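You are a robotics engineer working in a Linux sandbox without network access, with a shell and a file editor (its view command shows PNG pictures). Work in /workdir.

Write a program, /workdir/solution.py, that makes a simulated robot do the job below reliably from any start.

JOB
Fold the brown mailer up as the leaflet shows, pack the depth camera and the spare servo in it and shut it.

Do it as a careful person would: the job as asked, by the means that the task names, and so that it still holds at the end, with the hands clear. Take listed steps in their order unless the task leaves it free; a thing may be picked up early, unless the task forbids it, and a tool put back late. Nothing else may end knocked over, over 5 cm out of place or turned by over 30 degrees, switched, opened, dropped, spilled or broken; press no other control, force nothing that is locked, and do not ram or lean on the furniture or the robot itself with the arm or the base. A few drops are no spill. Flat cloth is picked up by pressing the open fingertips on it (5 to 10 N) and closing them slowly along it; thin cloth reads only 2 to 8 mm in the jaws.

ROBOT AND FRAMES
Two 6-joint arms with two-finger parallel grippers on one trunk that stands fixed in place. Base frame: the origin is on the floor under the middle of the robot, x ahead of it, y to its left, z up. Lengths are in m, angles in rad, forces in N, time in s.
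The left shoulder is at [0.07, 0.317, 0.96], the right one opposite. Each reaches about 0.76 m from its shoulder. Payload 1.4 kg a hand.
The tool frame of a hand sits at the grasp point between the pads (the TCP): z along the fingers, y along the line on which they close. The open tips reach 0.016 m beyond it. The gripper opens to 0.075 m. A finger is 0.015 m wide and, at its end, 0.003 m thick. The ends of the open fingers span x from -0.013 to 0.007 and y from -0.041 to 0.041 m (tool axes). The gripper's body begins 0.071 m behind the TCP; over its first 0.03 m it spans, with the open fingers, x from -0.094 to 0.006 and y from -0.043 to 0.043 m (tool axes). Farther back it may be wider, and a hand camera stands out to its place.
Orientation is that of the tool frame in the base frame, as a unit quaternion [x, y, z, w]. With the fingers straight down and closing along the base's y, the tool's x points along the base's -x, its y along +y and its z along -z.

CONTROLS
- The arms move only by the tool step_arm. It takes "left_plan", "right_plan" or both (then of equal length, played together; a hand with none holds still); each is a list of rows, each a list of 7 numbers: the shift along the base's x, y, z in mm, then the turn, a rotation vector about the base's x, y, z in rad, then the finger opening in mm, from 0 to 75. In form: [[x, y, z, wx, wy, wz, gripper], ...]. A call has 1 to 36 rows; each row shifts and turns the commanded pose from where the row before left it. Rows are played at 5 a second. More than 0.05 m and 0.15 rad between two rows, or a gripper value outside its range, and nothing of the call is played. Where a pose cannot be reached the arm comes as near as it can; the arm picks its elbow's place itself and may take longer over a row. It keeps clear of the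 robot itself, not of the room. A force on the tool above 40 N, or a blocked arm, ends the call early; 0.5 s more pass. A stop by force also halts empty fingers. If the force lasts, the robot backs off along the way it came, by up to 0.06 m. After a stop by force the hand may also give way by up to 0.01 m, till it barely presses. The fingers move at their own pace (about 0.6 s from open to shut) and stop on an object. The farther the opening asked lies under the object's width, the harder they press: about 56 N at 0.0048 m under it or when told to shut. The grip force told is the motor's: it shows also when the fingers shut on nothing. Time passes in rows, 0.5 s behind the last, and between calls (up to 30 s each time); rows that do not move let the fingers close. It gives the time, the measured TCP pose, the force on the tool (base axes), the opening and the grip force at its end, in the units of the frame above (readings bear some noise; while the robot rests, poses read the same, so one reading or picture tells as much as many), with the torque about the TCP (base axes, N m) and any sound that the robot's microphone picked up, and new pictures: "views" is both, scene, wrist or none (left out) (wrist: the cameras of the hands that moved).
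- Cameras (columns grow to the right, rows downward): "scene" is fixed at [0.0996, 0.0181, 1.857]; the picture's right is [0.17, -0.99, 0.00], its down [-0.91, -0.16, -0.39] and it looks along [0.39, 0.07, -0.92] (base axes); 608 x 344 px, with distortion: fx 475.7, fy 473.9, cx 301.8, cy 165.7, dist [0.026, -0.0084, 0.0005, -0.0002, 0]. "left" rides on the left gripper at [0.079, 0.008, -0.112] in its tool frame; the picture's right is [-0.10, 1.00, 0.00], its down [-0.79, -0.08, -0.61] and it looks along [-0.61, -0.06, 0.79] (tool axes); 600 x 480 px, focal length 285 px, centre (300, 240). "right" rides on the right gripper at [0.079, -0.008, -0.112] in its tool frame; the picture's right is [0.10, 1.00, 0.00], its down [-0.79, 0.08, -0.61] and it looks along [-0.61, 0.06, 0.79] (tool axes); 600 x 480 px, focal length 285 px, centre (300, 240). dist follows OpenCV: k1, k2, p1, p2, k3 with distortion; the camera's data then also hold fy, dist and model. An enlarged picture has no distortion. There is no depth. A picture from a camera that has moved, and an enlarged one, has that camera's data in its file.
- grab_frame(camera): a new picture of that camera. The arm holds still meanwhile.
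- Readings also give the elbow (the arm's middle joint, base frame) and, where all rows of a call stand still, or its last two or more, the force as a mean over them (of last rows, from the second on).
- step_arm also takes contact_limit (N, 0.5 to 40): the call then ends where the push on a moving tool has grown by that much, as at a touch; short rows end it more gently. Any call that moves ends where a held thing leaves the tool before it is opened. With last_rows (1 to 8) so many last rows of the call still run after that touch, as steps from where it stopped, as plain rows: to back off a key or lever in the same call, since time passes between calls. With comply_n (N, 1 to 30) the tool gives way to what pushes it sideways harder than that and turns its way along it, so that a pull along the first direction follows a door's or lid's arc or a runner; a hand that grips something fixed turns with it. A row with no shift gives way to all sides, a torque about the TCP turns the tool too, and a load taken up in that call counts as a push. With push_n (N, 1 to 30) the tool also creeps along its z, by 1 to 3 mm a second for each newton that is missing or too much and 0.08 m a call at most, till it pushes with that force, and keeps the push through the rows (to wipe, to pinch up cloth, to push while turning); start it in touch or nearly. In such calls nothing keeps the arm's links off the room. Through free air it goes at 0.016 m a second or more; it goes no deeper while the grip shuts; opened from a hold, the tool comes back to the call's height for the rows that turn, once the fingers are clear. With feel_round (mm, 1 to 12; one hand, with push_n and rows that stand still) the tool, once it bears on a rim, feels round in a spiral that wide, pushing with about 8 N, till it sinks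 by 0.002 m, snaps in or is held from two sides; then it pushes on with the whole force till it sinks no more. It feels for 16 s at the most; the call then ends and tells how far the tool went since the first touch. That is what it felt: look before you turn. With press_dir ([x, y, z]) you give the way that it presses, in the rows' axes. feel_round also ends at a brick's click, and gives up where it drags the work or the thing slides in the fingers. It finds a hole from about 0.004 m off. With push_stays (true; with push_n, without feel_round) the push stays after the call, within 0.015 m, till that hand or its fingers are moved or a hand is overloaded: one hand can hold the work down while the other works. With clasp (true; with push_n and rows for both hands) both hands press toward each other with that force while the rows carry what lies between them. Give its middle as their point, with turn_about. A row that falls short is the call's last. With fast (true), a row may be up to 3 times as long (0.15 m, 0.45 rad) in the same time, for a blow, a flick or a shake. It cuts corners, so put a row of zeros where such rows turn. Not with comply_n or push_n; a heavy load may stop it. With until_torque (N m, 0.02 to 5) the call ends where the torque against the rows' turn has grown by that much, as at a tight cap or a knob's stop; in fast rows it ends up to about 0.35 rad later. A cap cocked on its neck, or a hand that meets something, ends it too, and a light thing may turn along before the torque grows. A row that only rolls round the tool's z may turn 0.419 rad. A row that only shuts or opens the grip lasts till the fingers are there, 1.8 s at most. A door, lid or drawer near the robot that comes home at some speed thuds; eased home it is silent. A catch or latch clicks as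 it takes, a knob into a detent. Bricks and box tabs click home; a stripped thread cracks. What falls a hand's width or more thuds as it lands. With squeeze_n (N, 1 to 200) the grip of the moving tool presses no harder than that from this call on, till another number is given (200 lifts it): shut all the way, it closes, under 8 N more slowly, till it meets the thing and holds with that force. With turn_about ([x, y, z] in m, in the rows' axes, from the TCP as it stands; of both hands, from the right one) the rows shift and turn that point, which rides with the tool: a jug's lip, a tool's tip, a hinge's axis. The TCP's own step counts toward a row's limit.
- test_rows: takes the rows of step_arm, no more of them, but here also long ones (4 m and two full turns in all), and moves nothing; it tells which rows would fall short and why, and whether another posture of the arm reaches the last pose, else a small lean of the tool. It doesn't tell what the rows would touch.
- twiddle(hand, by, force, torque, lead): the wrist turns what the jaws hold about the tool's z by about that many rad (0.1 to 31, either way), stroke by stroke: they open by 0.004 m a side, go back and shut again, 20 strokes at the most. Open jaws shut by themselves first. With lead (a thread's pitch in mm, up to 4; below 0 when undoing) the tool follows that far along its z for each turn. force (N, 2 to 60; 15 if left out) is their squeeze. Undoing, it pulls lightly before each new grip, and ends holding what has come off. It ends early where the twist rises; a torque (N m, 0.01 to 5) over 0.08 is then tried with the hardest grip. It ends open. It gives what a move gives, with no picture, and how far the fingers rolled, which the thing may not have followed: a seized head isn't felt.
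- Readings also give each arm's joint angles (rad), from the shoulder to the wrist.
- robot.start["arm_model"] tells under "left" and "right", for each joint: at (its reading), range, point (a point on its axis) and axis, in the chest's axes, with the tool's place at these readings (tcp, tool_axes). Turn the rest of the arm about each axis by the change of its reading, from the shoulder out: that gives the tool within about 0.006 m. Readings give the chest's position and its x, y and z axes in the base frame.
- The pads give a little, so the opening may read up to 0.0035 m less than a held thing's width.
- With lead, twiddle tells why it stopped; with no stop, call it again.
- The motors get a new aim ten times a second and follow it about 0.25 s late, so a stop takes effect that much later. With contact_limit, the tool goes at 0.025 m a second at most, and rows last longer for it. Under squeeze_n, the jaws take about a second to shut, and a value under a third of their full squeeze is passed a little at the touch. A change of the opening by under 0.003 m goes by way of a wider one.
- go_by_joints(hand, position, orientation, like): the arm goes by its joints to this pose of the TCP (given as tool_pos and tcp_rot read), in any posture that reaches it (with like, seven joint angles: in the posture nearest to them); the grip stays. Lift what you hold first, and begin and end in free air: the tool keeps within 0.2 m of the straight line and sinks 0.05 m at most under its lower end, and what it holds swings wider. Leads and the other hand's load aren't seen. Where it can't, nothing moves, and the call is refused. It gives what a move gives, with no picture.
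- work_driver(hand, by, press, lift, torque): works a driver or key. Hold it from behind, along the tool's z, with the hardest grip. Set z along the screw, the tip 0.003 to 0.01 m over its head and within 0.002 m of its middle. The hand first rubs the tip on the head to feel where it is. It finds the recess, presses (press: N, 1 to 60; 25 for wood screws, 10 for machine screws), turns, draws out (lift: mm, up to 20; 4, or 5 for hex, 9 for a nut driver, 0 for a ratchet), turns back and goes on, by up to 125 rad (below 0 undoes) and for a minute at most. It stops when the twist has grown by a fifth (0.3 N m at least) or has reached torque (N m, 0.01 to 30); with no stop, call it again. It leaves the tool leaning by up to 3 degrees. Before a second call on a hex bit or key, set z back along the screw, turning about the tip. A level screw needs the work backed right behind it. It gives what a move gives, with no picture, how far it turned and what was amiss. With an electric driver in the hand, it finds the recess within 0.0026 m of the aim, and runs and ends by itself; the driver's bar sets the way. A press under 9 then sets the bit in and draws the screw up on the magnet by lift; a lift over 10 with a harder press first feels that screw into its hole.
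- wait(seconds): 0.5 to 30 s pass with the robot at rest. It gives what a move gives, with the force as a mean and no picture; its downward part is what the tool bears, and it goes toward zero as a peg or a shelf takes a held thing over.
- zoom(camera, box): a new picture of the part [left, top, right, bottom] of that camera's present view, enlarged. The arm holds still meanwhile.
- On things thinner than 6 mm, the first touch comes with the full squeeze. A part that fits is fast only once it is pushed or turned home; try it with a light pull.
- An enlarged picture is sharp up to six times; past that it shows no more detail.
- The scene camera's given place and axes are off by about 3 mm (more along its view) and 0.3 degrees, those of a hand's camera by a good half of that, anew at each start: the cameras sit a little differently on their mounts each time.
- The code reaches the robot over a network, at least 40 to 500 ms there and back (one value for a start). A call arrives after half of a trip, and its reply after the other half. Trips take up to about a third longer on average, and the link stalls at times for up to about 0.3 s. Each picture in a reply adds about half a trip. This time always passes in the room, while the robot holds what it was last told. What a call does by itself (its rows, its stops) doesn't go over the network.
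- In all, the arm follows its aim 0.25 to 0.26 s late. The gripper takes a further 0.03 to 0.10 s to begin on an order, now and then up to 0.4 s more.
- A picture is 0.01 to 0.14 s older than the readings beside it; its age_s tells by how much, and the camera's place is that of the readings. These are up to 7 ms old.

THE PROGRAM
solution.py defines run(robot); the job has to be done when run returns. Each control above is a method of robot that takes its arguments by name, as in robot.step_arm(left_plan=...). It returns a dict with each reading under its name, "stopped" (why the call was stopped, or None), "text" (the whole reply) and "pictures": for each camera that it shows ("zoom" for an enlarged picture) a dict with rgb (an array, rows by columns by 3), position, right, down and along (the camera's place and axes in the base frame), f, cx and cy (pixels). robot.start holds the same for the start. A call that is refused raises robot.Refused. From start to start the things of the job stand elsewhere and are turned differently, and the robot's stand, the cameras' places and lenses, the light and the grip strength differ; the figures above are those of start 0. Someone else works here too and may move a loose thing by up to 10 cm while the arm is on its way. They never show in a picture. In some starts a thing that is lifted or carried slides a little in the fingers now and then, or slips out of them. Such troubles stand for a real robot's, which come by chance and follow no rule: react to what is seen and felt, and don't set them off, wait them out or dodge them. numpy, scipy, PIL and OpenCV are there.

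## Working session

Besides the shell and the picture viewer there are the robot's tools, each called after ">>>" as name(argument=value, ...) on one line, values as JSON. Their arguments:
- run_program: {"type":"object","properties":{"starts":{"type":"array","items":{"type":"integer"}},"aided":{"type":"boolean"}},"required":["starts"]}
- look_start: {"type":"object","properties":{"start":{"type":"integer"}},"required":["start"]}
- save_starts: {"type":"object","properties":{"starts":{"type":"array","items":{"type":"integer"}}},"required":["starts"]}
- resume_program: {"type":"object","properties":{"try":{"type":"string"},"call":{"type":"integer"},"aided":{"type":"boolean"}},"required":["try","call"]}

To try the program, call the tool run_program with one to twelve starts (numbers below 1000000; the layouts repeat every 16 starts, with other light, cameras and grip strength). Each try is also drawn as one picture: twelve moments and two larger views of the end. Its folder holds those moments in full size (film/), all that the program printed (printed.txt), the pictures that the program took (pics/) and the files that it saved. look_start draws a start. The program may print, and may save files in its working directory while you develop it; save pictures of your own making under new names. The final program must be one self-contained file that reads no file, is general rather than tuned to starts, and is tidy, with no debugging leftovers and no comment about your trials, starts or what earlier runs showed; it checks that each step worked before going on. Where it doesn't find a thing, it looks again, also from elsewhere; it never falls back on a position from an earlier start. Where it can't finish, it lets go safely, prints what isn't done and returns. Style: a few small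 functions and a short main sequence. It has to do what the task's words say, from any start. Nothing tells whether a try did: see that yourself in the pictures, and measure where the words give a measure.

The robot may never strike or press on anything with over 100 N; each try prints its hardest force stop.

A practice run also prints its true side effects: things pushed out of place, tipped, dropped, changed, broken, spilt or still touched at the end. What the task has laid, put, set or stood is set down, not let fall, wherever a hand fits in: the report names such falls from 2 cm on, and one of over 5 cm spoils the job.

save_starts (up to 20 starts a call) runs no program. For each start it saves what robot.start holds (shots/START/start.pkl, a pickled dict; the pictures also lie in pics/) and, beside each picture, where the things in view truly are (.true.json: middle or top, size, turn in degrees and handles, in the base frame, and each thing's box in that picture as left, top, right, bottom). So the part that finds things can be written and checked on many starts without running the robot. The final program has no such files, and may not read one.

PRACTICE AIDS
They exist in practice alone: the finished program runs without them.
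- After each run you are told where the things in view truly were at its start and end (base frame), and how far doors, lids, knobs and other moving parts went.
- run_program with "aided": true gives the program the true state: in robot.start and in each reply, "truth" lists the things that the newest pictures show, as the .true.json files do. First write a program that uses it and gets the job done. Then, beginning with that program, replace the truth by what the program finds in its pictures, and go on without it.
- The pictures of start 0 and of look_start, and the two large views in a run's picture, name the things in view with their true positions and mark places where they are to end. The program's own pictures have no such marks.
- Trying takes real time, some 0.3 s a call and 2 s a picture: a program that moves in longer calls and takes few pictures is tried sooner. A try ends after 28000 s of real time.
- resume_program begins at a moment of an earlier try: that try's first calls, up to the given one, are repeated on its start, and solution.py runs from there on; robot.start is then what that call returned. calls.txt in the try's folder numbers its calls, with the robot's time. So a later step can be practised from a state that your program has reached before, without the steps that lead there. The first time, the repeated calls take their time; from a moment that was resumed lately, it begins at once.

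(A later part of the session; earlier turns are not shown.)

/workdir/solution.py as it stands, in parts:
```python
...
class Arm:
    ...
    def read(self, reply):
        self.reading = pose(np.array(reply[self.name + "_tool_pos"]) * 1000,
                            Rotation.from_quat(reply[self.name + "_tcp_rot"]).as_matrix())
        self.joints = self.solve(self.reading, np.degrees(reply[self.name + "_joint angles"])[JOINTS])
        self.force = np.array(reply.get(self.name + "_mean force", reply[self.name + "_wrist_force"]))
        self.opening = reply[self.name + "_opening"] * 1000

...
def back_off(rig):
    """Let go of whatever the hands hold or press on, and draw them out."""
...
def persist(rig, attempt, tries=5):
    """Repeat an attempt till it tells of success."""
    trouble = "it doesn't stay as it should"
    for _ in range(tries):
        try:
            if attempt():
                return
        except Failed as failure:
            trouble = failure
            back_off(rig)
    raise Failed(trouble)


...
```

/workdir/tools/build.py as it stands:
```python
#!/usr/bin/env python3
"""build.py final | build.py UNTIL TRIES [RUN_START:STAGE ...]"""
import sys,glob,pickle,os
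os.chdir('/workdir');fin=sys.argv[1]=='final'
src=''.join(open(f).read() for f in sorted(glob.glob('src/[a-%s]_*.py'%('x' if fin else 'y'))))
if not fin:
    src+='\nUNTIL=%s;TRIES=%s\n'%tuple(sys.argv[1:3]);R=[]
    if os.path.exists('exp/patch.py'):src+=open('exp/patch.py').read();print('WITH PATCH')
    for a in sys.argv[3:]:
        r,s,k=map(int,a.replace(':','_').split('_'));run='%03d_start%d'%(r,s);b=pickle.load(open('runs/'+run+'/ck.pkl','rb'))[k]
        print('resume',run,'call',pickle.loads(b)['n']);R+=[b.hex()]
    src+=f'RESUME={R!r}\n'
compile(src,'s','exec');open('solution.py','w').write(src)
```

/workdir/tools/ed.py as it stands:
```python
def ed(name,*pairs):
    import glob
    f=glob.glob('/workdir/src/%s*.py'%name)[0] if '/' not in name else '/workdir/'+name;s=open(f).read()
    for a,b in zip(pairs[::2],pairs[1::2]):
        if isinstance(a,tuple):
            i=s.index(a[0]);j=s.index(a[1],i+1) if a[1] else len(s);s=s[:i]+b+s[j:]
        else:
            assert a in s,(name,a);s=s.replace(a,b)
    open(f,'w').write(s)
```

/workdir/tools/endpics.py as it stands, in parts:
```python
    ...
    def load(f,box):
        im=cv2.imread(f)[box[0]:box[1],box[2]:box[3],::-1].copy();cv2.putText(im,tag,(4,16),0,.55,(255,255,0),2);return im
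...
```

```bash
cd /workdir && cat src/y_dev.py; cat tools/plan.py | head -60; cat tools/dry.py | head -80
```

```text
# ================= DEV ONLY
import pickle,traceback,sys
np.set_printoptions(precision=1,suppress=True,linewidth=200)
def wrap(degrees, period=360): return (degrees + period / 2) % period - period / 2
def mlog(*a):
    with open('moves.txt','a') as f: print(*a,file=f)
def log(*a):
    mlog(*a)
    with open('log.txt','a') as f: print(*a,file=f)
SHORT={'left lid wing':'Lw','right lid wing':'Rw','lid':'lid','tuck flap':'flap','back wall':'B','front wall':'F','left back ear':'LB','right back ear':'RB','left front ear':'LF','right front ear':'RF','left outer wall':'Lo','right outer wall':'Ro','left wall top':'Lt','right wall top':'Rt','left inner wall':'Li','right inner wall':'Ri'}
LONG={'lid':'lid','flap':'flap','B':'back','F':'front',**{a+k:(n,s) for a,s in(('L',-1),('R',1)) for k,n in dict(w='wing',B='back ear',F='front ear',o='outer',t='top',i='inner').items()}}
def tthing(r,name='brown mailer'):
    for t in r.get('truth',[]):
        if t['name']==name:return pose([t['centre'][0]*1000,t['centre'][1]*1000,740])@turn(Z,t['yaw']+90*(name=='spare servo')),t
    return None,None
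def tang(r):
    T={SHORT[x['name'][13:]]:x for x in r.get('truth',[]) if 'now' in x and x['name'][13:] in SHORT};A={k:round(x['now'],1) for k,x in T.items()};B=tthing(r)[0]
    if B is not None:
        for w,ks,sg in(('B',('LB','RB'),1),('F',('LF','RF'),-1)):
            for k in ks:
                if w not in A and k in T:a=np.array(T[k]['axis'])@B[:3,:3];a*=np.sign(a[2]+.01*sg*a[1]);A[w]=round(np.degrees(np.arctan2(a[2],sg*a[1])),1)
        if 'B' not in A and 'lid' in T:p=apply(inv(B),np.array(T['lid']['pivot'])*1000);A['B']=round(np.degrees(np.arctan2(p[2]-1.5,p[1]-51.5)),1)
    return A
class G: B=None;A={};shown={};lastB=None;items={};k=0;rec=[];ck={}
class Proxy:
    def __init__(s,robot,n=0): s.robot=robot;s.start=s.last=robot.start;s.n=n;s.Refused=robot.Refused;s.time=robot.start.get('time',0)
    def __getattr__(s,k):
        def f(**kw):
            s.n+=1;r=getattr(s.robot,k)(**kw);s.last=r;s.time=r.get('time',s.time);G.A.update(tang(r))
            if tthing(r)[1]:G.B=tthing(r)[0]
            for n in('spare servo','depth camera'):
                if tthing(r,n)[1]:G.items[n[-5:]]=tthing(r,n)
            ex=[l for l in r['text'].split('\n') if l and not any(k in l for k in('tool_pos','tcp_rot','force:','moment','opening','joint angles','elbow','chest','time:','joints allow','stops so far','head pan','hardest press'))]
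            if ex and k not in('zoom','grab_frame'):log(s.n,'!!',' '.join(ex)[:200])
            return r
        return f
def hook(owner,name):
    def deco(f):
        old=owner[name] if isinstance(owner,dict) else getattr(owner,name);new=lambda *a,**k:f(old,*a,**k)
        owner.__setitem__(name,new) if isinstance(owner,dict) else setattr(owner,name,new)
    return deco
def P3(T): return '(%.0f %.0f %.0f)'%(T[0,3],T[1,3],heading(T[:,0]))
def E3(T,B,per=360): d=difference(T,B);return 'e(%.0f %.0f %.0f)'%(d[0],d[1],wrap(d[5],per))
@hook(Rig,'look')
def _(old,rig,arm):
    v=old(rig,arm);v.meta=dict(n=G.p.n,pic={k:x for k,x in G.p.last['pictures'][arm.name].items() if k!='rgb'},pose=v.pose,arm=arm.name,joints=arm.joints,tool=arm.pose,B=G.B,A=dict(G.A),items=dict(G.items),png=cv2.imencode('.png',G.p.last['pictures'][arm.name]['rgb'])[1]);G.rec.append(v.meta);return v
@hook(Rig,'move')
def _(old,rig,paths,*a,**k):
    try:old(rig,paths,*a,**k)
    finally:
        B,t=tthing(G.p.last);o=[G.p.n,sys._getframe(2).f_code.co_name[:9]];F=G.B if G.B is not None else rig.box.pose if rig.box else np.eye(4)
        for a in rig.arms:
            if a not in paths and norm(a.force)<12:continue
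            f=a.force@F[:3,:3];o+=[a.name[0]+'(%.0f %.0f %.0f)'%tuple(apply(inv(F)@a.pose,TIP))+('F(%.0f %.0f %.0f)'%tuple(f) if norm(f)>7 else '')+('g%.1f'%a.opening if .3<a.opening<74 else '')]
        if t:
            d=difference(B,G.lastB if G.lastB is not None else B);G.lastB=B
            if abs(d).max()>1.5:o+=['d(%.0f %.0f %.0f)'%(*(d[:3]@B[:3,:3])[:2],d[5])]
            if t['tilt']:o+=['tilt%d'%t['tilt']]
        for n,v in sorted(G.A.items()):
            if abs(v-G.shown.get(n,0))>1.2:o+=['%s=%.0f'%(n,v)];G.shown[n]=v
        mlog(*o)
@hook(globals(),'interpret')
def _(old,M,V,doubtful):
    S,mf=old(M,V,doubtful);V[-1].meta.update(M=(M.pose,M.folds),doubtful=list(doubtful),S=(S.pose,S.folds))
    log(G.p.n,' see',P3(S.pose),E3(S.pose,G.B) if G.B is not None else '','mf%.2f'%mf,*['%s=%.0f'%(k,S.folds[n])+('/%.0f'%G.A[k] if k in G.A else '') for k,n in LONG.items() if n in doubtful or k in G.A and abs(S.folds[n]-G.A[k])>(4 if type(n) is str else 9)]);return S,mf
@hook(globals(),'learn_errors')
def _(old,arms,surveys):
    P,m=old(arms,surveys);log(G.p.n,' learn',E3(P,G.B) if G.B is not None else '',len(m),'med %.1f max %.1f'%(np.median(m),m.max()));mlog(*[a.error for a in arms]);return P,m
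@hook(globals(),'free_strip')
def _(old,*V): r=old(*V);log('  strip',*r);return r
@hook(globals(),'match')
def _(old,v,item,places):
    P=old(v,item,places);v.meta.update(item=item.name,places=places);t=G.items.get(item.name[-5:])
    (log if P is not None or len(places)<4 else mlog)(G.p.n,' ',item.name,'-' if P is None else P3(P)+(E3(P,t[0],360 if item is SERVO else 180)+('tilt%d'%t[1]['tilt'] if t[1].get('tilt') else '') if t else ''));return P
@hook(globals(),'back_off')
def _(old,rig): log(G.p.n,'FAILED',sys.exc_info()[1]);old(rig)
class Stop(Exception): pass
@hook(globals(),'persist')
def _(old,rig,attempt,tries=5):
    n=[0]
    def f():
        n[0]+=1
        if n[0]>TRIES+(tries>5)*2:log(G.p.n,'GIVE UP at',G.k,G.job.title);raise Stop
        if n[0]>1 and tries==5:log(G.p.n,'AGAIN',G.job.title)
        return attempt()
    return old(rig,f,tries)
def staged(name):
    @hook(Job,name)
    def _(old,job,*a):
        G.job=job
        if getattr(G,'busy',0):return old(job,*a)
        G.k+=1;rig=job.rig
        if CK and G.k<=CK['k']:
            if G.k==1:rig.box=Mailer(*CK['box']);job.near=CK['near'];G.A.update(CK['A']);G.shown.update(CK['A'])
            return
        if G.k>UNTIL:raise Stop
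        G.busy=1;old(job,*a);G.busy=0
        rig.move({rig.left:[rig.left.aim]})
        G.ck[G.k]=pickle.dumps(dict(k=G.k,n=G.p.n,t=G.p.time,arms=[a.__dict__ for a in rig.arms],strip=rig.free_strip,box=(rig.box.pose,rig.box.folds),near=job.near,A=G.A));log(G.p.n,'== %d'%G.k,job.title,'t=%.0f'%G.p.time)
for _n in('lay_out','do','pack'):staged(_n)
@hook(Rig,'__init__')
def _(old,rig,robot):
    if not CK:return old(rig,robot)
    rig.robot=robot;rig.left,rig.right=rig.arms=Arm.__new__(Arm),Arm.__new__(Arm);rig.heard='';rig.surveys=[];rig.free_strip=CK['strip']
    for a,d in zip(rig.arms,CK['arms']):a.__dict__=d
@hook(globals(),'run')
def _(old,robot):
    global CK
    CK=min((pickle.loads(bytes.fromhex(r)) for r in RESUME),key=lambda c:abs(c['t']-robot.start['time'])*.02+norm(c['arms'][0]['reading'][:3,3]-np.array(robot.start['left_tool_pos'])*1000)) if RESUME and robot.start['time']>1 else None
    G.p=Proxy(robot,CK['n'] if CK else 0)
    try: old(G.p)
    except Stop: pass
    except Exception: log(traceback.format_exc()[-450:]);print('EXC')
    finally: pickle.dump(G.rec,open('rec.pkl','wb'));pickle.dump(G.ck,open('ck.pkl','wb'));log('end t=%.0f'%G.p.time)
exec(open('/workdir/tools/lib.py').read())
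from scipy.spatial import cKDTree
DT=np.array([cv2.distanceTransform((~m).astype('u1'),cv2.DIST_L2,5)/2 for m in PANEL_MAPS])
def boxpts(lo,hi,s=9):
    g=np.stack(np.meshgrid(*[np.linspace(a,b,max(2,int((b-a)/s)+2)) for a,b in zip(lo,hi)]),-1).reshape(-1,3)
    return g[((g==lo)|(g==hi)).any(1)]
_C={}
def cloud(g):
    g=round(g)
    if g not in _C:
        P=[]
        for z in np.arange(16,-61,-4):
            x0=np.interp(-z,[-16,0,20,37,44,49],[-4,-20,-38,-58,-75,-93]);t=np.interp(-z,[-15,0,15,28,42],[2.5,4.5,8,15,32]);t=min(t,max(46-g/2,24))
            for x in np.linspace(x0,6.5,int((6.5-x0)/9)+2):
                for y in(g/2,g/2+t):P+=[(x,y,z),(x,-y,z)]
        P=[np.array(P),boxpts((-94,-43,-100),(6,43,-62),12),boxpts((0,-10,-128),(76,10,-112),12),boxpts((72,-20,-135),(98,20,-105),12)]
        P+=[np.array([(-44+r*cos(a),r*sin(a),z) for z,r in((-115,30),(-130,30),(-145,38),(-165,42),(-185,38),(-200,20)) for a in range(0,360,24)])]
        _C[g]=np.vstack(P)
    return _C[g]
def ori(az,tilt,roll=0):
    """fingers point toward azimuth az (box frame), tilt from vertical; roll 0: camera on the low/back side"""
    return axes([cos(az)*sin(tilt),sin(az)*sin(tilt),-cos(tilt)],np.array([-cos(az)*cos(tilt),-sin(az)*cos(tilt),-sin(tilt)]))@rotation(Z*roll)
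def H(p,R,at=(1,0,16)): return pose(p,R)@pose(-np.array(at,float))
def BOX(x0,y0=0,yaw=-90): return pose([x0,y0,740])@turn(Z,yaw)
def ik(T,side):
    """side -1 left. returns margins dict and arm points"""
    W=apply(T,(-44,0,-166));b=np.array([60,-side*300,960]);e=unit((W-b)*[1,1,0]);z=T[:3,2];l=np.cross(Z,e)
    u=unit(z-l*(z@l));p3=W-74*u;s=b+20*e;d=norm(p3-s)
    el=np.degrees(np.arctan2((p3-s)[2],(p3-s)@e));dd=min(d,515.9)
    up=el+np.degrees(np.arccos((264**2+dd**2-252**2)/(2*264*dd)));p2=s+264*(e*cos(up)+Z*sin(up))
    fe=np.degrees(np.arctan2((p3-p2)[2],(p3-p2)@e));j4=wrap(fe-np.degrees(np.arctan2(u[2],u@e))-13.8)
    a4=np.cross(u,l);j6=np.degrees(np.arctan2(np.cross(-a4,T[:3,0])@-z,-a4@T[:3,0]));j5=np.degrees(np.arcsin(z@l))
    pts=np.array([p2+(p3-p2)*t for t in np.linspace(0,1,8)]+[p3+a4*45,W+a4*55,W])
    return dict(reach=(505-d)/2,near=d-115,j4=88-abs(j4),j5=78-abs(j5),j6=118-abs(j6)),pts,(j4,j5,j6)
def pdist(M,P,names=None):
    out={}
    for i,(n,f) in enumerate(M.frames().items() if isinstance(M,Mailer) else M):
        q=(P-f[:3,3])@f[:3,:3];s=(q[:,:2]-MAP_ORIGIN)*2+.5;c=np.clip(s,0,(879,799))
        out[n]=np.hypot(DT[i,c[:,1].astype(int),c[:,0].astype(int)]+norm(s-c,axis=1)/2,np.maximum(abs(q[:,2]-1.5)-1.5,0))
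    return out
def margins(key,boxes,leaf=None):
    """key: (frames, {side:(T_box,grip,{panel:tiplen})})"""
    F,hands=key;m={};C={}
    def put(k,v): m[k]=min(m.get(k,1e9),v)
    for s,(T,g,touch) in hands.items():
        c=cloud(g);P=C[s]=apply(T,c);depth=16-c[:,2];h='LR'[s>0]
        scale=np.clip(depth/50,.35,1)
        for n,d in pdist(F,P).items():put(h+str(n).replace("'",'').replace(' ',''),((d-1)/scale)[depth>=abs(touch.get(n,0))].min())
        for n,f in F:
            if n==next(iter(touch),0) and g<5:put(h+'face',np.degrees(np.arcsin(-np.sign(touch[n])*f[:3,2]@T[:3,2]))+3)
        put(h+'table',(P[:,2]/scale)[depth>=30].min())
    for B in boxes:
        A={}
        for s,(T,g,touch) in hands.items():
            r,pts,_=ik(B@T,s);h='LR'[s>0];W=apply(B,C[s][::3]);A[s]=np.vstack([W,pts]),np.r_[np.zeros(len(W)),np.full(len(pts),36)]
            for k,v in r.items():put(h+k,v)
            for n,d in pdist(F,apply(inv(B),pts)).items():put(h+'wrist',d.min()-40)
            P,R=A[s];cam=np.r_[cloud(g)[::3,0]>20,np.zeros(len(pts),bool)];put(h+'body',(np.hypot(np.maximum(P[:,0]-150,0),np.maximum(P[:,2]-855,0))+np.minimum(np.maximum(P[:,0]-150,P[:,2]-855),0)-R-np.where(cam,14,30)).min());put(h+'base',np.hypot(W[:,0]-60,W[:,1]+s*300).min()-125)
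            if leaf:put(h+'leaf',(np.maximum((B[0,3]+leaf-P[:,0])*cos(25)+(P[:,2]-740)*sin(25),P[:,2]-960)-R).min())
        if len(A)==2:put('arms',(norm(A[1][0][:,None]-A[-1][0],axis=2)-A[1][1][:,None]-A[-1][1]).min()-15)
exec(open('/workdir/tools/plan.py').read())
EDGE={2:350,**dict.fromkeys((0,9,11,14),300),**dict.fromkeys((4,7,8,13,15),250),**dict.fromkeys((1,3,6,10),200),5:150,12:150}
def truth(s):
    T={t['name']:t for f in glob.glob('/workdir/shots/%d/pics/*true.json'%s) for t in json.load(open(f))['things']}
    return {n[-5:]:pose([T[n]['centre'][0]*1000,T[n]['centre'][1]*1000,740])@turn(Z,T[n]['yaw']+90*(n=='spare servo')) for n in('brown mailer','spare servo','depth camera')}
class Dry(Rig):
    def __init__(s,n):
        S=load('/workdir/shots/%d/start.pkl'%n);s.left,s.right=s.arms=Arm(S,'left'),Arm(S,'right');s.rows=[];s.box=None;s.n=0;s.heard='';s.T=truth(n)
        s.free_strip=(EDGE[n],{5:575,12:610}.get(n,EDGE[n]+450))
    def look(s,a):return None
    def play(s,rows,opt):
        g=f=sys._getframe(2);s.n+=1
        while g and not isinstance(B:=g.f_locals.get('box',g.f_locals.get('blank')),Mailer):g=g.f_back
        for i in range(len(next(iter(rows.values())))):
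            for a in rows:a.row_to(*rows[a][i]);a.joints=a.aim_joints+1e-6;a.opening=max(a.grip,2.5)
            s.rows.append((('%s:%d'%(f.f_code.co_name,f.f_lineno),s.n,B),{k:(s.arm(k).aim,s.arm(k).grip) for k in SIDES}))
        s.heard='click'
    def report(s,before,after,limit=0.5):
        by={};out=[]
        for tag,h in s.rows:by.setdefault(tag,[]).append(h)
        last='obse'
        for (tag,_,box),H in by.items():
            box=box or before;panels=last[:4]=='obse' or tag[:4] in('obse','lies','poin','pack','pick');last=tag
            F=FR(box.folds) if panels else []
            K=[(F,{k:(inv(box.pose)@T,g,{'x':0,**({'front':45,'lid':45,'flap':45} if tag[:4]=='take' else {})}) for k,(T,g) in h.items()}) for h in H[::-max(1,len(H)//12)]]
            w=[x for x in worst(K,[box.pose],s.free_strip[1]-5-box.pose[0,3]) if x[0]<limit]
            if w and fmt(w,1)[-2:] not in ''.join(out[-1:]):out+=['%s[%d] %s'%(tag,len(K),fmt(w,3))]
        s.rows=[];return out
Arm.pushing=lambda s,t,f,finger=0:t
def observe(rig,box,doubtful=()):
    rig.move({a:[(beside(a,box),75)] for a in rig.arms});rig.box=box;return box
def find(rig,item):
    point_at(rig,item.side,np.array([420,-item.side*350,TABLE]));return rig.T[item.name[-5:]]
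def parking_place(rig,item,place,box):
    P=pose((max(rig.free_strip[0]+85,380),-item.side*max(402,295-item.side*box.middle()[1]),TABLE));point_at(rig,item.side,P[:3,3]);rig.T[item.name[-5:]]=P@turn(Z,0);return P
match=lambda v,i,p:p[0];check_grip=lambda *a:0
def survey(rig,blank):
    n=''
    for vp in SURVEY:
        goals={a:beside(a,blank,*vp) for a in rig.arms}
        arms=[a for a in goals if a.reaches(goals[a])];n+=''.join(a.name[0] for a in arms)+' '
        rig.move({a:[(goals[a] if a in arms else a.aim,75)] for a in goals},speed=40)
    if n.count('lr')<len(SURVEY):print('  survey',n)
    return observe(rig,blank)
def find_blank(rig):
    rig.move({a:[(aside(a),75)] for a in rig.arms});return Mailer(rig.T['ailer'])
def dry(n,full=True):
    print('layout',n);r=Dry(n);j=Job(r)
    def go(f,*a):
        b=r.box or Mailer(r.T['ailer']);f(*a)
        for l in r.report(b,r.box):print('  ',j.title[-12:],l)
    go(j.lay_out)
    if full:
        for st in tray_steps(r,j.near):go(j.do,st)
        for it in ITEMS:go(j.pack,it)
        for st in lid_steps(r):go(j.do,st)
if __name__=='__main__':
    for a in sys.argv[1:]:
        try:dry(int(a.rstrip('f')),a[-1]=='f')
        except Failed as e:print('  FAILED',e)
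```

```bash
cd /workdir && python3 - <<'EOF'
import pickle,glob
for d in sorted(glob.glob('runs/071_start*/')):
    ck=pickle.load(open(d+'ck.pkl','rb'))
    A={k:pickle.loads(v)['A'] for k,v in ck.items()}
    print(d[-4:-1],' '.join('%d:%.1f'%(k,A[k].get('F',0)) for k in sorted(A) if k>=5))
EOF
```

```text
106 5:83.7 6:83.6 7:84.2 8:83.7 9:83.7 10:83.7 11:84.2 12:84.1 13:84.0 14:84.0 15:84.0 16:86.2 17:85.9
109 5:85.2 6:85.7 7:86.0 8:85.4 9:84.9 10:85.4 11:86.6 12:86.4 13:86.0 14:85.8 15:85.8 16:87.6 17:86.4
112 5:85.6 6:86.2 7:86.0 8:85.4 9:85.4 10:86.0 11:86.0 12:86.0 13:85.1 14:85.1 15:85.1 16:85.6 17:85.3
113 5:86.4 6:86.9 7:87.1 8:86.6 9:86.0 10:86.0 11:83.7 12:83.9 13:83.9 14:84.0 15:84.0 16:86.7 17:85.5
114 5:84.9 6:84.9 7:85.4 8:84.9 9:84.9 10:85.4 11:86.0 12:85.8 13:84.9 14:85.1 15:85.1 16:86.0 17:85.7
115 5:84.6 6:84.9 7:84.9 8:84.9 9:84.3 10:84.3 11:86.0 12:85.9 13:85.8 14:85.8 15:85.8 16:86.2 17:85.5
116 5:85.5 6:85.6 7:86.0 8:85.4 9:85.4 10:86.0 11:86.0 12:86.1 13:85.7 14:85.8 15:85.8 16:87.4 17:87.1
117 5:86.8 6:86.9 7:87.1 8:86.6 9:86.6 10:86.0 11:86.6 12:86.3 13:86.3 14:86.4 15:86.4 16:85.7 17:84.1
118 5:86.1 6:86.2 7:86.6 8:86.0 9:85.4 10:86.0 11:84.3 12:84.3 13:84.3 14:84.6 15:84.6 16:87.3 17:86.4
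119 5:85.9 6:86.2 7:86.6 8:86.0 9:85.4 10:86.0 11:86.0 12:86.3 13:85.7 14:85.8 15:85.8 16:85.8 17:85.6
120 5:84.5 6:84.9 7:84.9 8:84.3 9:84.2 10:84.9 11:85.4 12:85.6 13:84.8 14:84.6 15:84.6 16:86.1 17:85.4
121 5:84.4 6:84.9 7:84.9 8:84.3 9:83.7 10:84.9 11:85.4 12:85.4 13:85.3 14:85.1 15:85.3 16:86.3 17:85.5
```

```bash
cd /workdir && python3 - <<'EOF'
exec(open('tools/ed.py').read())
ed('i_main','''            trouble = failure
            back_off(rig)''','''            trouble = failure
            print(f"Backing off: {failure}.")
            back_off(rig)''')
EOF
python3 tools/build.py final && python3 tools/unused.py; diff solution.py old/final_B.py; cp solution.py old/final_C.py; python3 -c "import solution"; rm -rf __pycache__
```

```text
1505d1504
<             print(f"Backing off: {failure}.")
```

>>> run_program(starts=[134,135,136,137,138,139,140,141,142,143,144,146])

```text
start 134: the program ran to its end; ended at 1123 s after 480 calls; force stops 0; side effects: none; picture: runs/073_start134/film.png
truly, at the start (base frame, m): brown mailer middle [0.426, -0.114, 0.741], turned -18.0 degrees; depth camera middle [0.387, -0.394, 0.749], turned -171.0 degrees; brown mailer inside top [0.427, -0.11, 0.743], turned -18.0 degrees; spare servo middle [0.333, 0.08, 0.75], turned 61.0 degrees; brown mailer left inner wall middle [0.254, -0.058, 0.741], turned to -0.0 degrees (shut 90.0, open 0.0); brown mailer left wall top middle [0.285, -0.068, 0.741], turned to -0.0 degrees (shut 90.0, open 0.0); brown mailer left back ear middle [0.353, -0.006, 0.741], turned to 0.0 degrees (shut 90.0, open 0.0); brown mailer left outer wall middle [0.317, -0.079, 0.741], turned to -0.0 degrees (shut 90.0, open 0.0); brown mailer left lid wing middle [0.386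, 0.07, 0.741], turned to 0.0 degrees (shut 90.0, open 0.0); brown mailer left front ear middle [0.303, -0.159, 0.741], turned to -0.0 degrees (shut 90.0, open 0.0); brown mailer back wall middle [0.451, -0.036, 0.741], turned to -0.0 degrees (shut 90.0, open 0.0); brown mailer lid middle [0.476, 0.04, 0.741], turned to -0.0 degrees (shut 90.0, open 0.0); brown mailer front wall middle [0.401, -0.192, 0.741], turned to 0.0 degrees (shut 90.0, open 0.0); brown mailer tuck flap middle [0.5, 0.113, 0.741], turned to -0.0 degrees (shut 90.0, open 0.0); brown mailer right front ear middle [0.498, -0.222, 0.741], turned to -0.0 degrees (shut 90.0, open 0.0); brown mailer right back ear middle [0.548, -0.069, 0.741], turned to 0.0 degrees (shut 90.0, open 0.0)
truly, at the end (base frame, m): brown mailer right wall top middle [0.324, -0.033, 0.802], turned to 91.3 degrees (shut 90.0, open 0.0); brown mailer left wall top middle [0.455, 0.059, 0.802], turned to 91.4 degrees (shut 90.0, open 0.0); brown mailer left front ear middle [0.438, 0.084, 0.771], turned to 89.4 degrees (shut 90.0, open 0.0); brown mailer front wall middle [0.36, 0.056, 0.772], turned to 88.1 degrees (shut 90.0, open 0.0); brown mailer back wall middle [0.419, -0.028, 0.772], turned to 91.3 degrees (shut 90.0, open 0.0); brown mailer right lid wing middle [0.331, -0.029, 0.778], turned to 89.3 degrees (shut 90.0, open 0.0); brown mailer tuck flap middle [0.362, 0.053, 0.771], turned to 88.1 degrees (shut 90.0, open 0.0); brown mailer left lid wing middle [0.448, 0.053, 0.778], turned to 94.1 degrees (shut 90.0, open 0.0); brown mailer right outer wall middle [0.321, -0.035, 0.772], turned to 89.5 degrees (shut 90.0, open 0.0); brown mailer right inner wall middle [0.327, -0.031, 0.773], turned to 88.1 degrees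 (shut 90.0, open 0.0); brown mailer left outer wall middle [0.458, 0.061, 0.772], turned to 89.5 degrees (shut 90.0, open 0.0); brown mailer left inner wall middle [0.452, 0.057, 0.773], turned to 87.9 degrees (shut 90.0, open 0.0); brown mailer lid middle [0.39, 0.013, 0.8], turned to 91.4 degrees (shut 90.0, open 0.0); leaflet middle [0.761, 0.019, 0.873], turned -88.0 degrees
truly, parts that move: brown mailer left inner wall turns from 90 (shut) to 0 (open) degrees: -0 at the start, -0.1 to 110.1 on the way, 87.9 at the end; brown mailer left wall top turns from 90 (shut) to 0 (open) degrees: -0 at the start, -0.1 to 98.3 on the way, 91.4 at the end; brown mailer left back ear turns from 90 (shut) to 0 (open) degrees: 0 at the start, -17.2 to 160.3 on the way, 89.5 at the end; brown mailer left outer wall turns from 90 (shut) to 0 (open) degrees: -0 at the start, -0 to 91 on the way, 89.5 at the end; brown mailer left lid wing turns from 90 (shut) to 0 (open) degrees: 0 at the start, 0 to 162.2 on the way, 94.1 at the end; brown mailer left front ear turns from 90 (shut) to 0 (open) degrees: -0 at the start, -27.7 to 167.3 on the way, 89.4 at the end; brown mailer back wall turns from 90 (shut) to 0 (open) degrees: -0 at the start, -0.1 to 144 on the way, 91.3 at the end; brown mailer lid turns from 90 (shut) to 0 (open) degrees: -0 at the start, -20.5 to 91.4 on the way, 91.4 at the end
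The mailer is folded, packed and shut.

start 135: the program ran to its end; ended at 1296 s after 520 calls; force stops 0; side effects: none; picture: runs/073_start135/film.png
truly, at the start (base frame, m): brown mailer middle [0.373, 0.109, 0.741], turned -85.0 degrees; depth camera middle [0.331, -0.229, 0.749], turned -71.0 degrees; brown mailer inside top [0.377, 0.11, 0.743], turned -85.0 degrees; spare servo middle [0.356, 0.376, 0.75], turned 146.0 degrees; brown mailer right front ear middle [0.302, 0.0, 0.741], turned to -0.0 degrees (shut 90.0, open 0.0); brown mailer left inner wall middle [0.357, 0.289, 0.741], turned to -0.0 degrees (shut 90.0, open 0.0); brown mailer left wall top middle [0.36, 0.257, 0.741], turned to -0.0 degrees (shut 90.0, open 0.0); brown mailer left outer wall middle [0.363, 0.223, 0.741], turned to -0.0 degrees (shut 90.0, open 0.0); brown mailer right wall top middle [0.386, -0.038, 0.741], turned to -0.0 degrees (shut 90.0, open 0.0); brown mailer right outer wall middle [0.383, -0.004, 0.741], turned to -0.0 degrees (shut 90.0, open 0.0); brown mailer right inner wall middle [0.389, -0.071, 0.741], turned to -0.0 degrees (shut 90.0, open 0.0); brown mailer left back ear middle [0.444, 0.219, 0.741], turned to 0.0 degrees (shut 90.0, open 0.0); brown mailer front wall middle [0.292, 0.102, 0.741], turned to 0.0 degrees (shut 90.0, open 0.0); brown mailer left front ear middle [0.284, 0.204, 0.741], turned to -0.0 degrees (shut 90.0, open 0.0); brown mailer left lid wing middle [0.526, 0.218, 0.741], turned to 0.0 degrees (shut 90.0, open 0.0); brown mailer right back ear middle [0.462, 0.014, 0.741], turned to 0.0 degrees (shut 90.0, open 0.0)
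truly, at the end (base frame, m): brown mailer left wall top middle [0.459, 0.066, 0.802], turned to 91.2 degrees (shut 90.0, open 0.0); brown mailer left front ear middle [0.44, 0.09, 0.772], turned to 89.4 degrees (shut 90.0, open 0.0); brown mailer right wall top middle [0.333, -0.033, 0.802], turned to 91.2 degrees (shut 90.0, open 0.0); brown mailer front wall middle [0.363, 0.059, 0.772], turned to 85.6 degrees (shut 90.0, open 0.0); brown mailer tuck flap middle [0.366, 0.055, 0.773], turned to 89.2 degrees (shut 90.0, open 0.0); brown mailer left lid wing middle [0.453, 0.06, 0.779], turned to 91.5 degrees (shut 90.0, open 0.0); brown mailer left outer wall middle [0.462, 0.068, 0.772], turned to 89.5 degrees (shut 90.0, open 0.0); brown mailer left inner wall middle [0.456, 0.064, 0.773], turned to 88.1 degrees (shut 90.0, open 0.0); brown mailer right lid wing middle [0.342, -0.027, 0.779], turned to 96.1 degrees (shut 90.0, open 0.0); brown mailer lid middle [0.396, 0.016, 0.801], turned to 90.2 degrees (shut 90.0, open 0.0); brown mailer right outer wall middle [0.33, -0.035, 0.772], turned to 89.5 degrees (shut 90.0, open 0.0); brown mailer right inner wall middle [0.336, -0.031, 0.773], turned to 88.1 degrees (shut 90.0, open 0.0); brown mailer back wall middle [0.427, -0.024, 0.772], turned to 91.3 degrees (shut 90.0, open 0.0)
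truly, parts that move: brown mailer right front ear turns from 90 (shut) to 0 (open) degrees: -0 at the start, -29.4 to 170.3 on the way, 89.4 at the end; brown mailer left inner wall turns from 90 (shut) to 0 (open) degrees: -0 at the start, -0.1 to 113.6 on the way, 88.1 at the end; brown mailer left wall top turns from 90 (shut) to 0 (open) degrees: -0 at the start, -0.1 to 98.5 on the way, 91.2 at the end; brown mailer left outer wall turns from 90 (shut) to 0 (open) degrees: -0 at the start, -0 to 90.9 on the way, 89.5 at the end; brown mailer right wall top turns from 90 (shut) to 0 (open) degrees: -0 at the start, -0.2 to 98.1 on the way, 91.2 at the end; brown mailer right outer wall turns from 90 (shut) to 0 (open) degrees: -0 at the start, -0 to 91.2 on the way, 89.5 at the end; brown mailer right inner wall turns from 90 (shut) to 0 (open) degrees: -0 at the start, -0.1 to 111.8 on the way, 88.1 at the end; brown mailer left back ear turns from 90 (shut) to 0 (open) degrees: 0 at the start, -12.4 to 159.6 on the way, 89.5 at the end
The mailer is folded, packed and shut.

start 136: the program ran to its end; ended at 1186 s after 519 calls; force stops 0; side effects: none; picture: runs/073_start136/film.png
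truly, at the start (base frame, m): brown mailer middle [0.409, 0.053, 0.741], turned -65.0 degrees; depth camera middle [0.538, -0.261, 0.749], turned -109.0 degrees; brown mailer inside top [0.413, 0.055, 0.743], turned -65.0 degrees; spare servo middle [0.528, 0.347, 0.75], turned -110.0 degrees; brown mailer right front ear middle [0.378, -0.073, 0.741], turned to -0.0 degrees (shut 90.0, open 0.0); brown mailer front wall middle [0.335, 0.019, 0.741], turned to 0.0 degrees (shut 90.0, open 0.0); brown mailer right outer wall middle [0.456, -0.051, 0.741], turned to -0.0 degrees (shut 90.0, open 0.0); brown mailer right wall top middle [0.47, -0.081, 0.741], turned to -0.0 degrees (shut 90.0, open 0.0); brown mailer right inner wall middle [0.484, -0.111, 0.741], turned to -0.0 degrees (shut 90.0, open 0.0); brown mailer left front ear middle [0.293, 0.113, 0.741], turned to -0.0 degrees (shut 90.0, open 0.0); brown mailer right back ear middle [0.525, -0.007, 0.741], turned to 0.0 degrees (shut 90.0, open 0.0); brown mailer back wall middle [0.484, 0.087, 0.741], turned to -0.0 degrees (shut 90.0, open 0.0); brown mailer left outer wall middle [0.362, 0.157, 0.741], turned to -0.0 degrees (shut 90.0, open 0.0); brown mailer left wall top middle [0.348, 0.188, 0.741], turned to -0.0 degrees (shut 90.0, open 0.0); brown mailer left back ear middle [0.44, 0.18, 0.741], turned to 0.0 degrees (shut 90.0, open 0.0); brown mailer right lid wing middle [0.596, 0.035, 0.741], turned to 0.0 degrees (shut 90.0, open 0.0)
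truly, at the end (base frame, m): brown mailer left wall top middle [0.471, 0.062, 0.802], turned to 90.9 degrees (shut 90.0, open 0.0); brown mailer right wall top middle [0.34, -0.032, 0.802], turned to 90.8 degrees (shut 90.0, open 0.0); brown mailer left front ear middle [0.453, 0.087, 0.772], turned to 89.4 degrees (shut 90.0, open 0.0); brown mailer front wall middle [0.374, 0.058, 0.772], turned to 85.9 degrees (shut 90.0, open 0.0); brown mailer tuck flap middle [0.377, 0.055, 0.772], turned to 88.7 degrees (shut 90.0, open 0.0); brown mailer left lid wing middle [0.464, 0.056, 0.778], turned to 91.3 degrees (shut 90.0, open 0.0); brown mailer right lid wing middle [0.349, -0.027, 0.778], turned to 93.6 degrees (shut 90.0, open 0.0); brown mailer back wall middle [0.435, -0.027, 0.772], turned to 91.3 degrees (shut 90.0, open 0.0); brown mailer left outer wall middle [0.473, 0.063, 0.772], turned to 89.5 degrees (shut 90.0, open 0.0); brown mailer left inner wall middle [0.468, 0.059, 0.773], turned to 88.4 degrees (shut 90.0, open 0.0); brown mailer right outer wall middle [0.338, -0.034, 0.772], turned to 89.5 degrees (shut 90.0, open 0.0); brown mailer right inner wall middle [0.344, -0.03, 0.773], turned to 88.5 degrees (shut 90.0, open 0.0); brown mailer lid middle [0.406, 0.015, 0.801], turned to 90.8 degrees (shut 90.0, open 0.0)
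truly, parts that move: brown mailer right front ear turns from 90 (shut) to 0 (open) degrees: -0 at the start, -26.5 to 170.3 on the way, 89.4 at the end; brown mailer front wall turns from 90 (shut) to 0 (open) degrees: 0 at the start, 0 to 146.1 on the way, 85.9 at the end; brown mailer right outer wall turns from 90 (shut) to 0 (open) degrees: -0 at the start, -0 to 91.6 on the way, 89.5 at the end; brown mailer right wall top turns from 90 (shut) to 0 (open) degrees: -0 at the start, -0.1 to 92.7 on the way, 90.8 at the end; brown mailer right inner wall turns from 90 (shut) to 0 (open) degrees: -0 at the start, -0 to 111.5 on the way, 88.5 at the end; brown mailer left front ear turns from 90 (shut) to 0 (open) degrees: -0 at the start, -26.5 to 166.4 on the way, 89.4 at the end; brown mailer right back ear turns from 90 (shut) to 0 (open) degrees: 0 at the start, -5.2 to 156 on the way, 89.5 at the end; brown mailer back wall turns from 90 (shut) to 0 (open) degrees: -0 at the start, -0.1 to 138.2 on the way, 91.3 at the end
The mailer is folded, packed and shut.

start 137: the program ran to its end; ended at 1191 s after 527 calls; force stops 0; side effects: none; picture: runs/073_start137/film.png
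truly, at the start (base frame, m): brown mailer middle [0.47, 0.111, 0.741], turned 102.0 degrees; depth camera middle [0.41, -0.228, 0.749], turned 41.0 degrees; brown mailer inside top [0.466, 0.111, 0.743], turned 102.0 degrees; spare servo middle [0.405, 0.412, 0.75], turned 31.0 degrees; brown mailer right inner wall middle [0.432, 0.288, 0.741], turned to -0.0 degrees (shut 90.0, open 0.0); brown mailer right wall top middle [0.439, 0.256, 0.741], turned to -0.0 degrees (shut 90.0, open 0.0); brown mailer right lid wing middle [0.292, 0.17, 0.741], turned to 0.0 degrees (shut 90.0, open 0.0); brown mailer right back ear middle [0.37, 0.195, 0.741], turned to 0.0 degrees (shut 90.0, open 0.0); brown mailer right outer wall middle [0.446, 0.223, 0.741], turned to -0.0 degrees (shut 90.0, open 0.0)
truly, at the end (base frame, m): brown mailer right wall top middle [0.336, -0.03, 0.803], turned to 89.8 degrees (shut 90.0, open 0.0); brown mailer left wall top middle [0.466, 0.065, 0.803], turned to 89.9 degrees (shut 90.0, open 0.0); brown mailer left front ear middle [0.448, 0.089, 0.772], turned to 89.4 degrees (shut 90.0, open 0.0); brown mailer right lid wing middle [0.345, -0.025, 0.778], turned to 94.5 degrees (shut 90.0, open 0.0); brown mailer front wall middle [0.37, 0.061, 0.772], turned to 86.8 degrees (shut 90.0, open 0.0); brown mailer back wall middle [0.431, -0.024, 0.772], turned to 91.3 degrees (shut 90.0, open 0.0); brown mailer right outer wall middle [0.334, -0.032, 0.772], turned to 89.5 degrees (shut 90.0, open 0.0); brown mailer tuck flap middle [0.373, 0.057, 0.771], turned to 88.1 degrees (shut 90.0, open 0.0); brown mailer right inner wall middle [0.34, -0.027, 0.773], turned to 89.5 degrees (shut 90.0, open 0.0); brown mailer left lid wing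 middle [0.459, 0.058, 0.778], turned to 94.6 degrees (shut 90.0, open 0.0); brown mailer left outer wall middle [0.469, 0.067, 0.772], turned to 89.5 degrees (shut 90.0, open 0.0); brown mailer left inner wall middle [0.463, 0.062, 0.773], turned to 89.5 degrees (shut 90.0, open 0.0); brown mailer lid middle [0.402, 0.017, 0.8], turned to 91.4 degrees (shut 90.0, open 0.0)
truly, parts that move: brown mailer right inner wall turns from 90 (shut) to 0 (open) degrees: -0 at the start, -0.1 to 112.9 on the way, 89.5 at the end; brown mailer right wall top turns from 90 (shut) to 0 (open) degrees: -0 at the start, -0.1 to 92.5 on the way, 89.8 at the end; brown mailer right lid wing turns from 90 (shut) to 0 (open) degrees: 0 at the start, -0.5 to 162.1 on the way, 94.5 at the end; brown mailer right back ear turns from 90 (shut) to 0 (open) degrees: 0 at the start, -7.7 to 157.8 on the way, 89.5 at the end; brown mailer right outer wall turns from 90 (shut) to 0 (open) degrees: -0 at the start, -0.1 to 91.8 on the way, 89.5 at the end; brown mailer lid turns from 90 (shut) to 0 (open) degrees: -0 at the start, -23.5 to 91.4 on the way, 91.4 at the end; brown mailer back wall turns from 90 (shut) to 0 (open) degrees: -0 at the start, -0.2 to 139.9 on the way, 91.3 at the end; brown mailer tuck flap turns from 90 (shut) to 0 (open) degrees: -0 at the start, -0 to 114.2 on the way, 88.1 at the end
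Backing off: the depth camera is not in the hand.
The mailer is folded, packed and shut.

start 138: the program ran to its end; ended at 1444 s after 539 calls; force stops 0; side effects: none; picture: runs/073_start138/film.png
truly, at the start (base frame, m): brown mailer middle [0.469, -0.038, 0.741], turned 53.0 degrees; depth camera middle [0.36, -0.398, 0.749], turned 92.0 degrees; brown mailer inside top [0.466, -0.036, 0.743], turned 53.0 degrees; spare servo middle [0.381, 0.384, 0.75], turned 139.0 degrees; brown mailer left wall top middle [0.38, -0.156, 0.741], turned to -0.0 degrees (shut 90.0, open 0.0); brown mailer left inner wall middle [0.36, -0.182, 0.741], turned to -0.0 degrees (shut 90.0, open 0.0); brown mailer left outer wall middle [0.4, -0.129, 0.741], turned to -0.0 degrees (shut 90.0, open 0.0); brown mailer left back ear middle [0.343, -0.071, 0.741], turned to 0.0 degrees (shut 90.0, open 0.0); brown mailer left front ear middle [0.471, -0.169, 0.741], turned to -0.0 degrees (shut 90.0, open 0.0); brown mailer left lid wing middle [0.283, -0.015, 0.741], turned to 0.0 degrees (shut 90.0, open 0.0); brown mailer back wall middle [0.403, 0.011, 0.741], turned to -0.0 degrees (shut 90.0, open 0.0); brown mailer front wall middle [0.534, -0.087, 0.741], turned to 0.0 degrees (shut 90.0, open 0.0); brown mailer lid middle [0.339, 0.06, 0.741], turned to -0.0 degrees (shut 90.0, open 0.0); brown mailer right back ear middle [0.467, 0.092, 0.741], turned to 0.0 degrees (shut 90.0, open 0.0); brown mailer right outer wall middle [0.538, 0.053, 0.741], turned to -0.0 degrees (shut 90.0, open 0.0); brown mailer tuck flap middle [0.278, 0.106, 0.741], turned to -0.0 degrees (shut 90.0, open 0.0)
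truly, at the end (base frame, m): brown mailer right wall top middle [0.347, -0.039, 0.803], turned to 89.0 degrees (shut 90.0, open 0.0); brown mailer left wall top middle [0.478, 0.053, 0.803], turned to 89.7 degrees (shut 90.0, open 0.0); brown mailer left front ear middle [0.46, 0.08, 0.773], turned to 89.4 degrees (shut 90.0, open 0.0); brown mailer front wall middle [0.381, 0.052, 0.771], turned to 83.5 degrees (shut 90.0, open 0.0); brown mailer tuck flap middle [0.385, 0.047, 0.771], turned to 88.0 degrees (shut 90.0, open 0.0); brown mailer right lid wing middle [0.356, -0.034, 0.778], turned to 95.7 degrees (shut 90.0, open 0.0); brown mailer left lid wing middle [0.473, 0.047, 0.778], turned to 89.6 degrees (shut 90.0, open 0.0); brown mailer back wall middle [0.442, -0.034, 0.772], turned to 91.3 degrees (shut 90.0, open 0.0); brown mailer right outer wall middle [0.344, -0.04, 0.772], turned to 89.5 degrees (shut 90.0, open 0.0); brown mailer right inner wall middle [0.35, -0.036, 0.773], turned to 90.3 degrees (shut 90.0, open 0.0); brown mailer left outer wall middle [0.481, 0.055, 0.772], turned to 89.5 degrees (shut 90.0, open 0.0); brown mailer left inner wall middle [0.475, 0.051, 0.773], turned to 89.6 degrees (shut 90.0, open 0.0); brown mailer lid middle [0.413, 0.007, 0.8], turned to 91.4 degrees (shut 90.0, open 0.0); leaflet middle [0.749, -0.02, 0.873], turned -90.0 degrees
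truly, parts that move: brown mailer left wall top turns from 90 (shut) to 0 (open) degrees: -0 at the start, -0.1 to 94.6 on the way, 89.7 at the end; brown mailer left inner wall turns from 90 (shut) to 0 (open) degrees: -0 at the start, -0.1 to 111.3 on the way, 89.6 at the end; brown mailer left outer wall turns from 90 (shut) to 0 (open) degrees: -0 at the start, -0 to 91 on the way, 89.5 at the end; brown mailer left back ear turns from 90 (shut) to 0 (open) degrees: 0 at the start, -12.5 to 157 on the way, 89.5 at the end; brown mailer left front ear turns from 90 (shut) to 0 (open) degrees: -0 at the start, -20.5 to 165.3 on the way, 89.4 at the end; brown mailer left lid wing turns from 90 (shut) to 0 (open) degrees: 0 at the start, -0.6 to 157.1 on the way, 89.6 at the end; brown mailer back wall turns from 90 (shut) to 0 (open) degrees: -0 at the start, -0.1 to 142.2 on the way, 91.3 at the end; brown mailer front wall turns from 90 (shut) to 0 (open) degrees: 0 at the start, 0 to 143.9 on the way, 83.5 at the end
Backing off: the depth camera is not in the hand.
The mailer is folded, packed and shut.

start 139: the program ran to its end; ended at 1241 s after 517 calls; force stops 0; side effects: none; picture: runs/073_start139/film.png
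truly, at the start (base frame, m): brown mailer middle [0.416, -0.017, 0.741], turned -96.0 degrees; depth camera middle [0.358, -0.314, 0.749], turned -64.0 degrees; brown mailer inside top [0.42, -0.017, 0.743], turned -96.0 degrees; spare servo middle [0.383, 0.296, 0.75], turned 124.0 degrees; brown mailer right front ear middle [0.325, -0.11, 0.741], turned to -0.0 degrees (shut 90.0, open 0.0); brown mailer right outer wall middle [0.404, -0.13, 0.741], turned to -0.0 degrees (shut 90.0, open 0.0); brown mailer right wall top middle [0.401, -0.164, 0.741], turned to -0.0 degrees (shut 90.0, open 0.0); brown mailer right inner wall middle [0.397, -0.196, 0.741], turned to -0.0 degrees (shut 90.0, open 0.0); brown mailer left front ear middle [0.347, 0.094, 0.741], turned to -0.0 degrees (shut 90.0, open 0.0); brown mailer front wall middle [0.335, -0.008, 0.741], turned to 0.0 degrees (shut 90.0, open 0.0); brown mailer left wall top middle [0.432, 0.13, 0.741], turned to -0.0 degrees (shut 90.0, open 0.0); brown mailer left inner wall middle [0.436, 0.163, 0.741], turned to -0.0 degrees (shut 90.0, open 0.0); brown mailer left outer wall middle [0.429, 0.097, 0.741], turned to -0.0 degrees (shut 90.0, open 0.0); brown mailer right back ear middle [0.486, -0.127, 0.741], turned to 0.0 degrees (shut 90.0, open 0.0); brown mailer back wall middle [0.498, -0.025, 0.741], turned to -0.0 degrees (shut 90.0, open 0.0); brown mailer left back ear middle [0.508, 0.077, 0.741], turned to 0.0 degrees (shut 90.0, open 0.0)
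truly, at the end (base frame, m): brown mailer right wall top middle [0.343, -0.033, 0.802], turned to 91.4 degrees (shut 90.0, open 0.0); brown mailer left wall top middle [0.473, 0.06, 0.802], turned to 91.3 degrees (shut 90.0, open 0.0); brown mailer left front ear middle [0.455, 0.085, 0.772], turned to 89.4 degrees (shut 90.0, open 0.0); brown mailer front wall middle [0.377, 0.057, 0.772], turned to 86.5 degrees (shut 90.0, open 0.0); brown mailer right lid wing middle [0.352, -0.028, 0.778], turned to 95.6 degrees (shut 90.0, open 0.0); brown mailer back wall middle [0.437, -0.028, 0.772], turned to 91.3 degrees (shut 90.0, open 0.0); brown mailer tuck flap middle [0.38, 0.054, 0.771], turned to 88.1 degrees (shut 90.0, open 0.0); brown mailer right outer wall middle [0.34, -0.035, 0.772], turned to 89.5 degrees (shut 90.0, open 0.0); brown mailer right inner wall middle [0.346, -0.031, 0.773], turned to 87.9 degrees (shut 90.0, open 0.0); brown mailer left lid wing middle [0.465, 0.053, 0.778], turned to 96.3 degrees (shut 90.0, open 0.0); brown mailer left outer wall middle [0.476, 0.062, 0.772], turned to 89.5 degrees (shut 90.0, open 0.0); brown mailer left inner wall middle [0.47, 0.058, 0.773], turned to 88.0 degrees (shut 90.0, open 0.0); brown mailer lid middle [0.408, 0.013, 0.8], turned to 91.4 degrees (shut 90.0, open 0.0)
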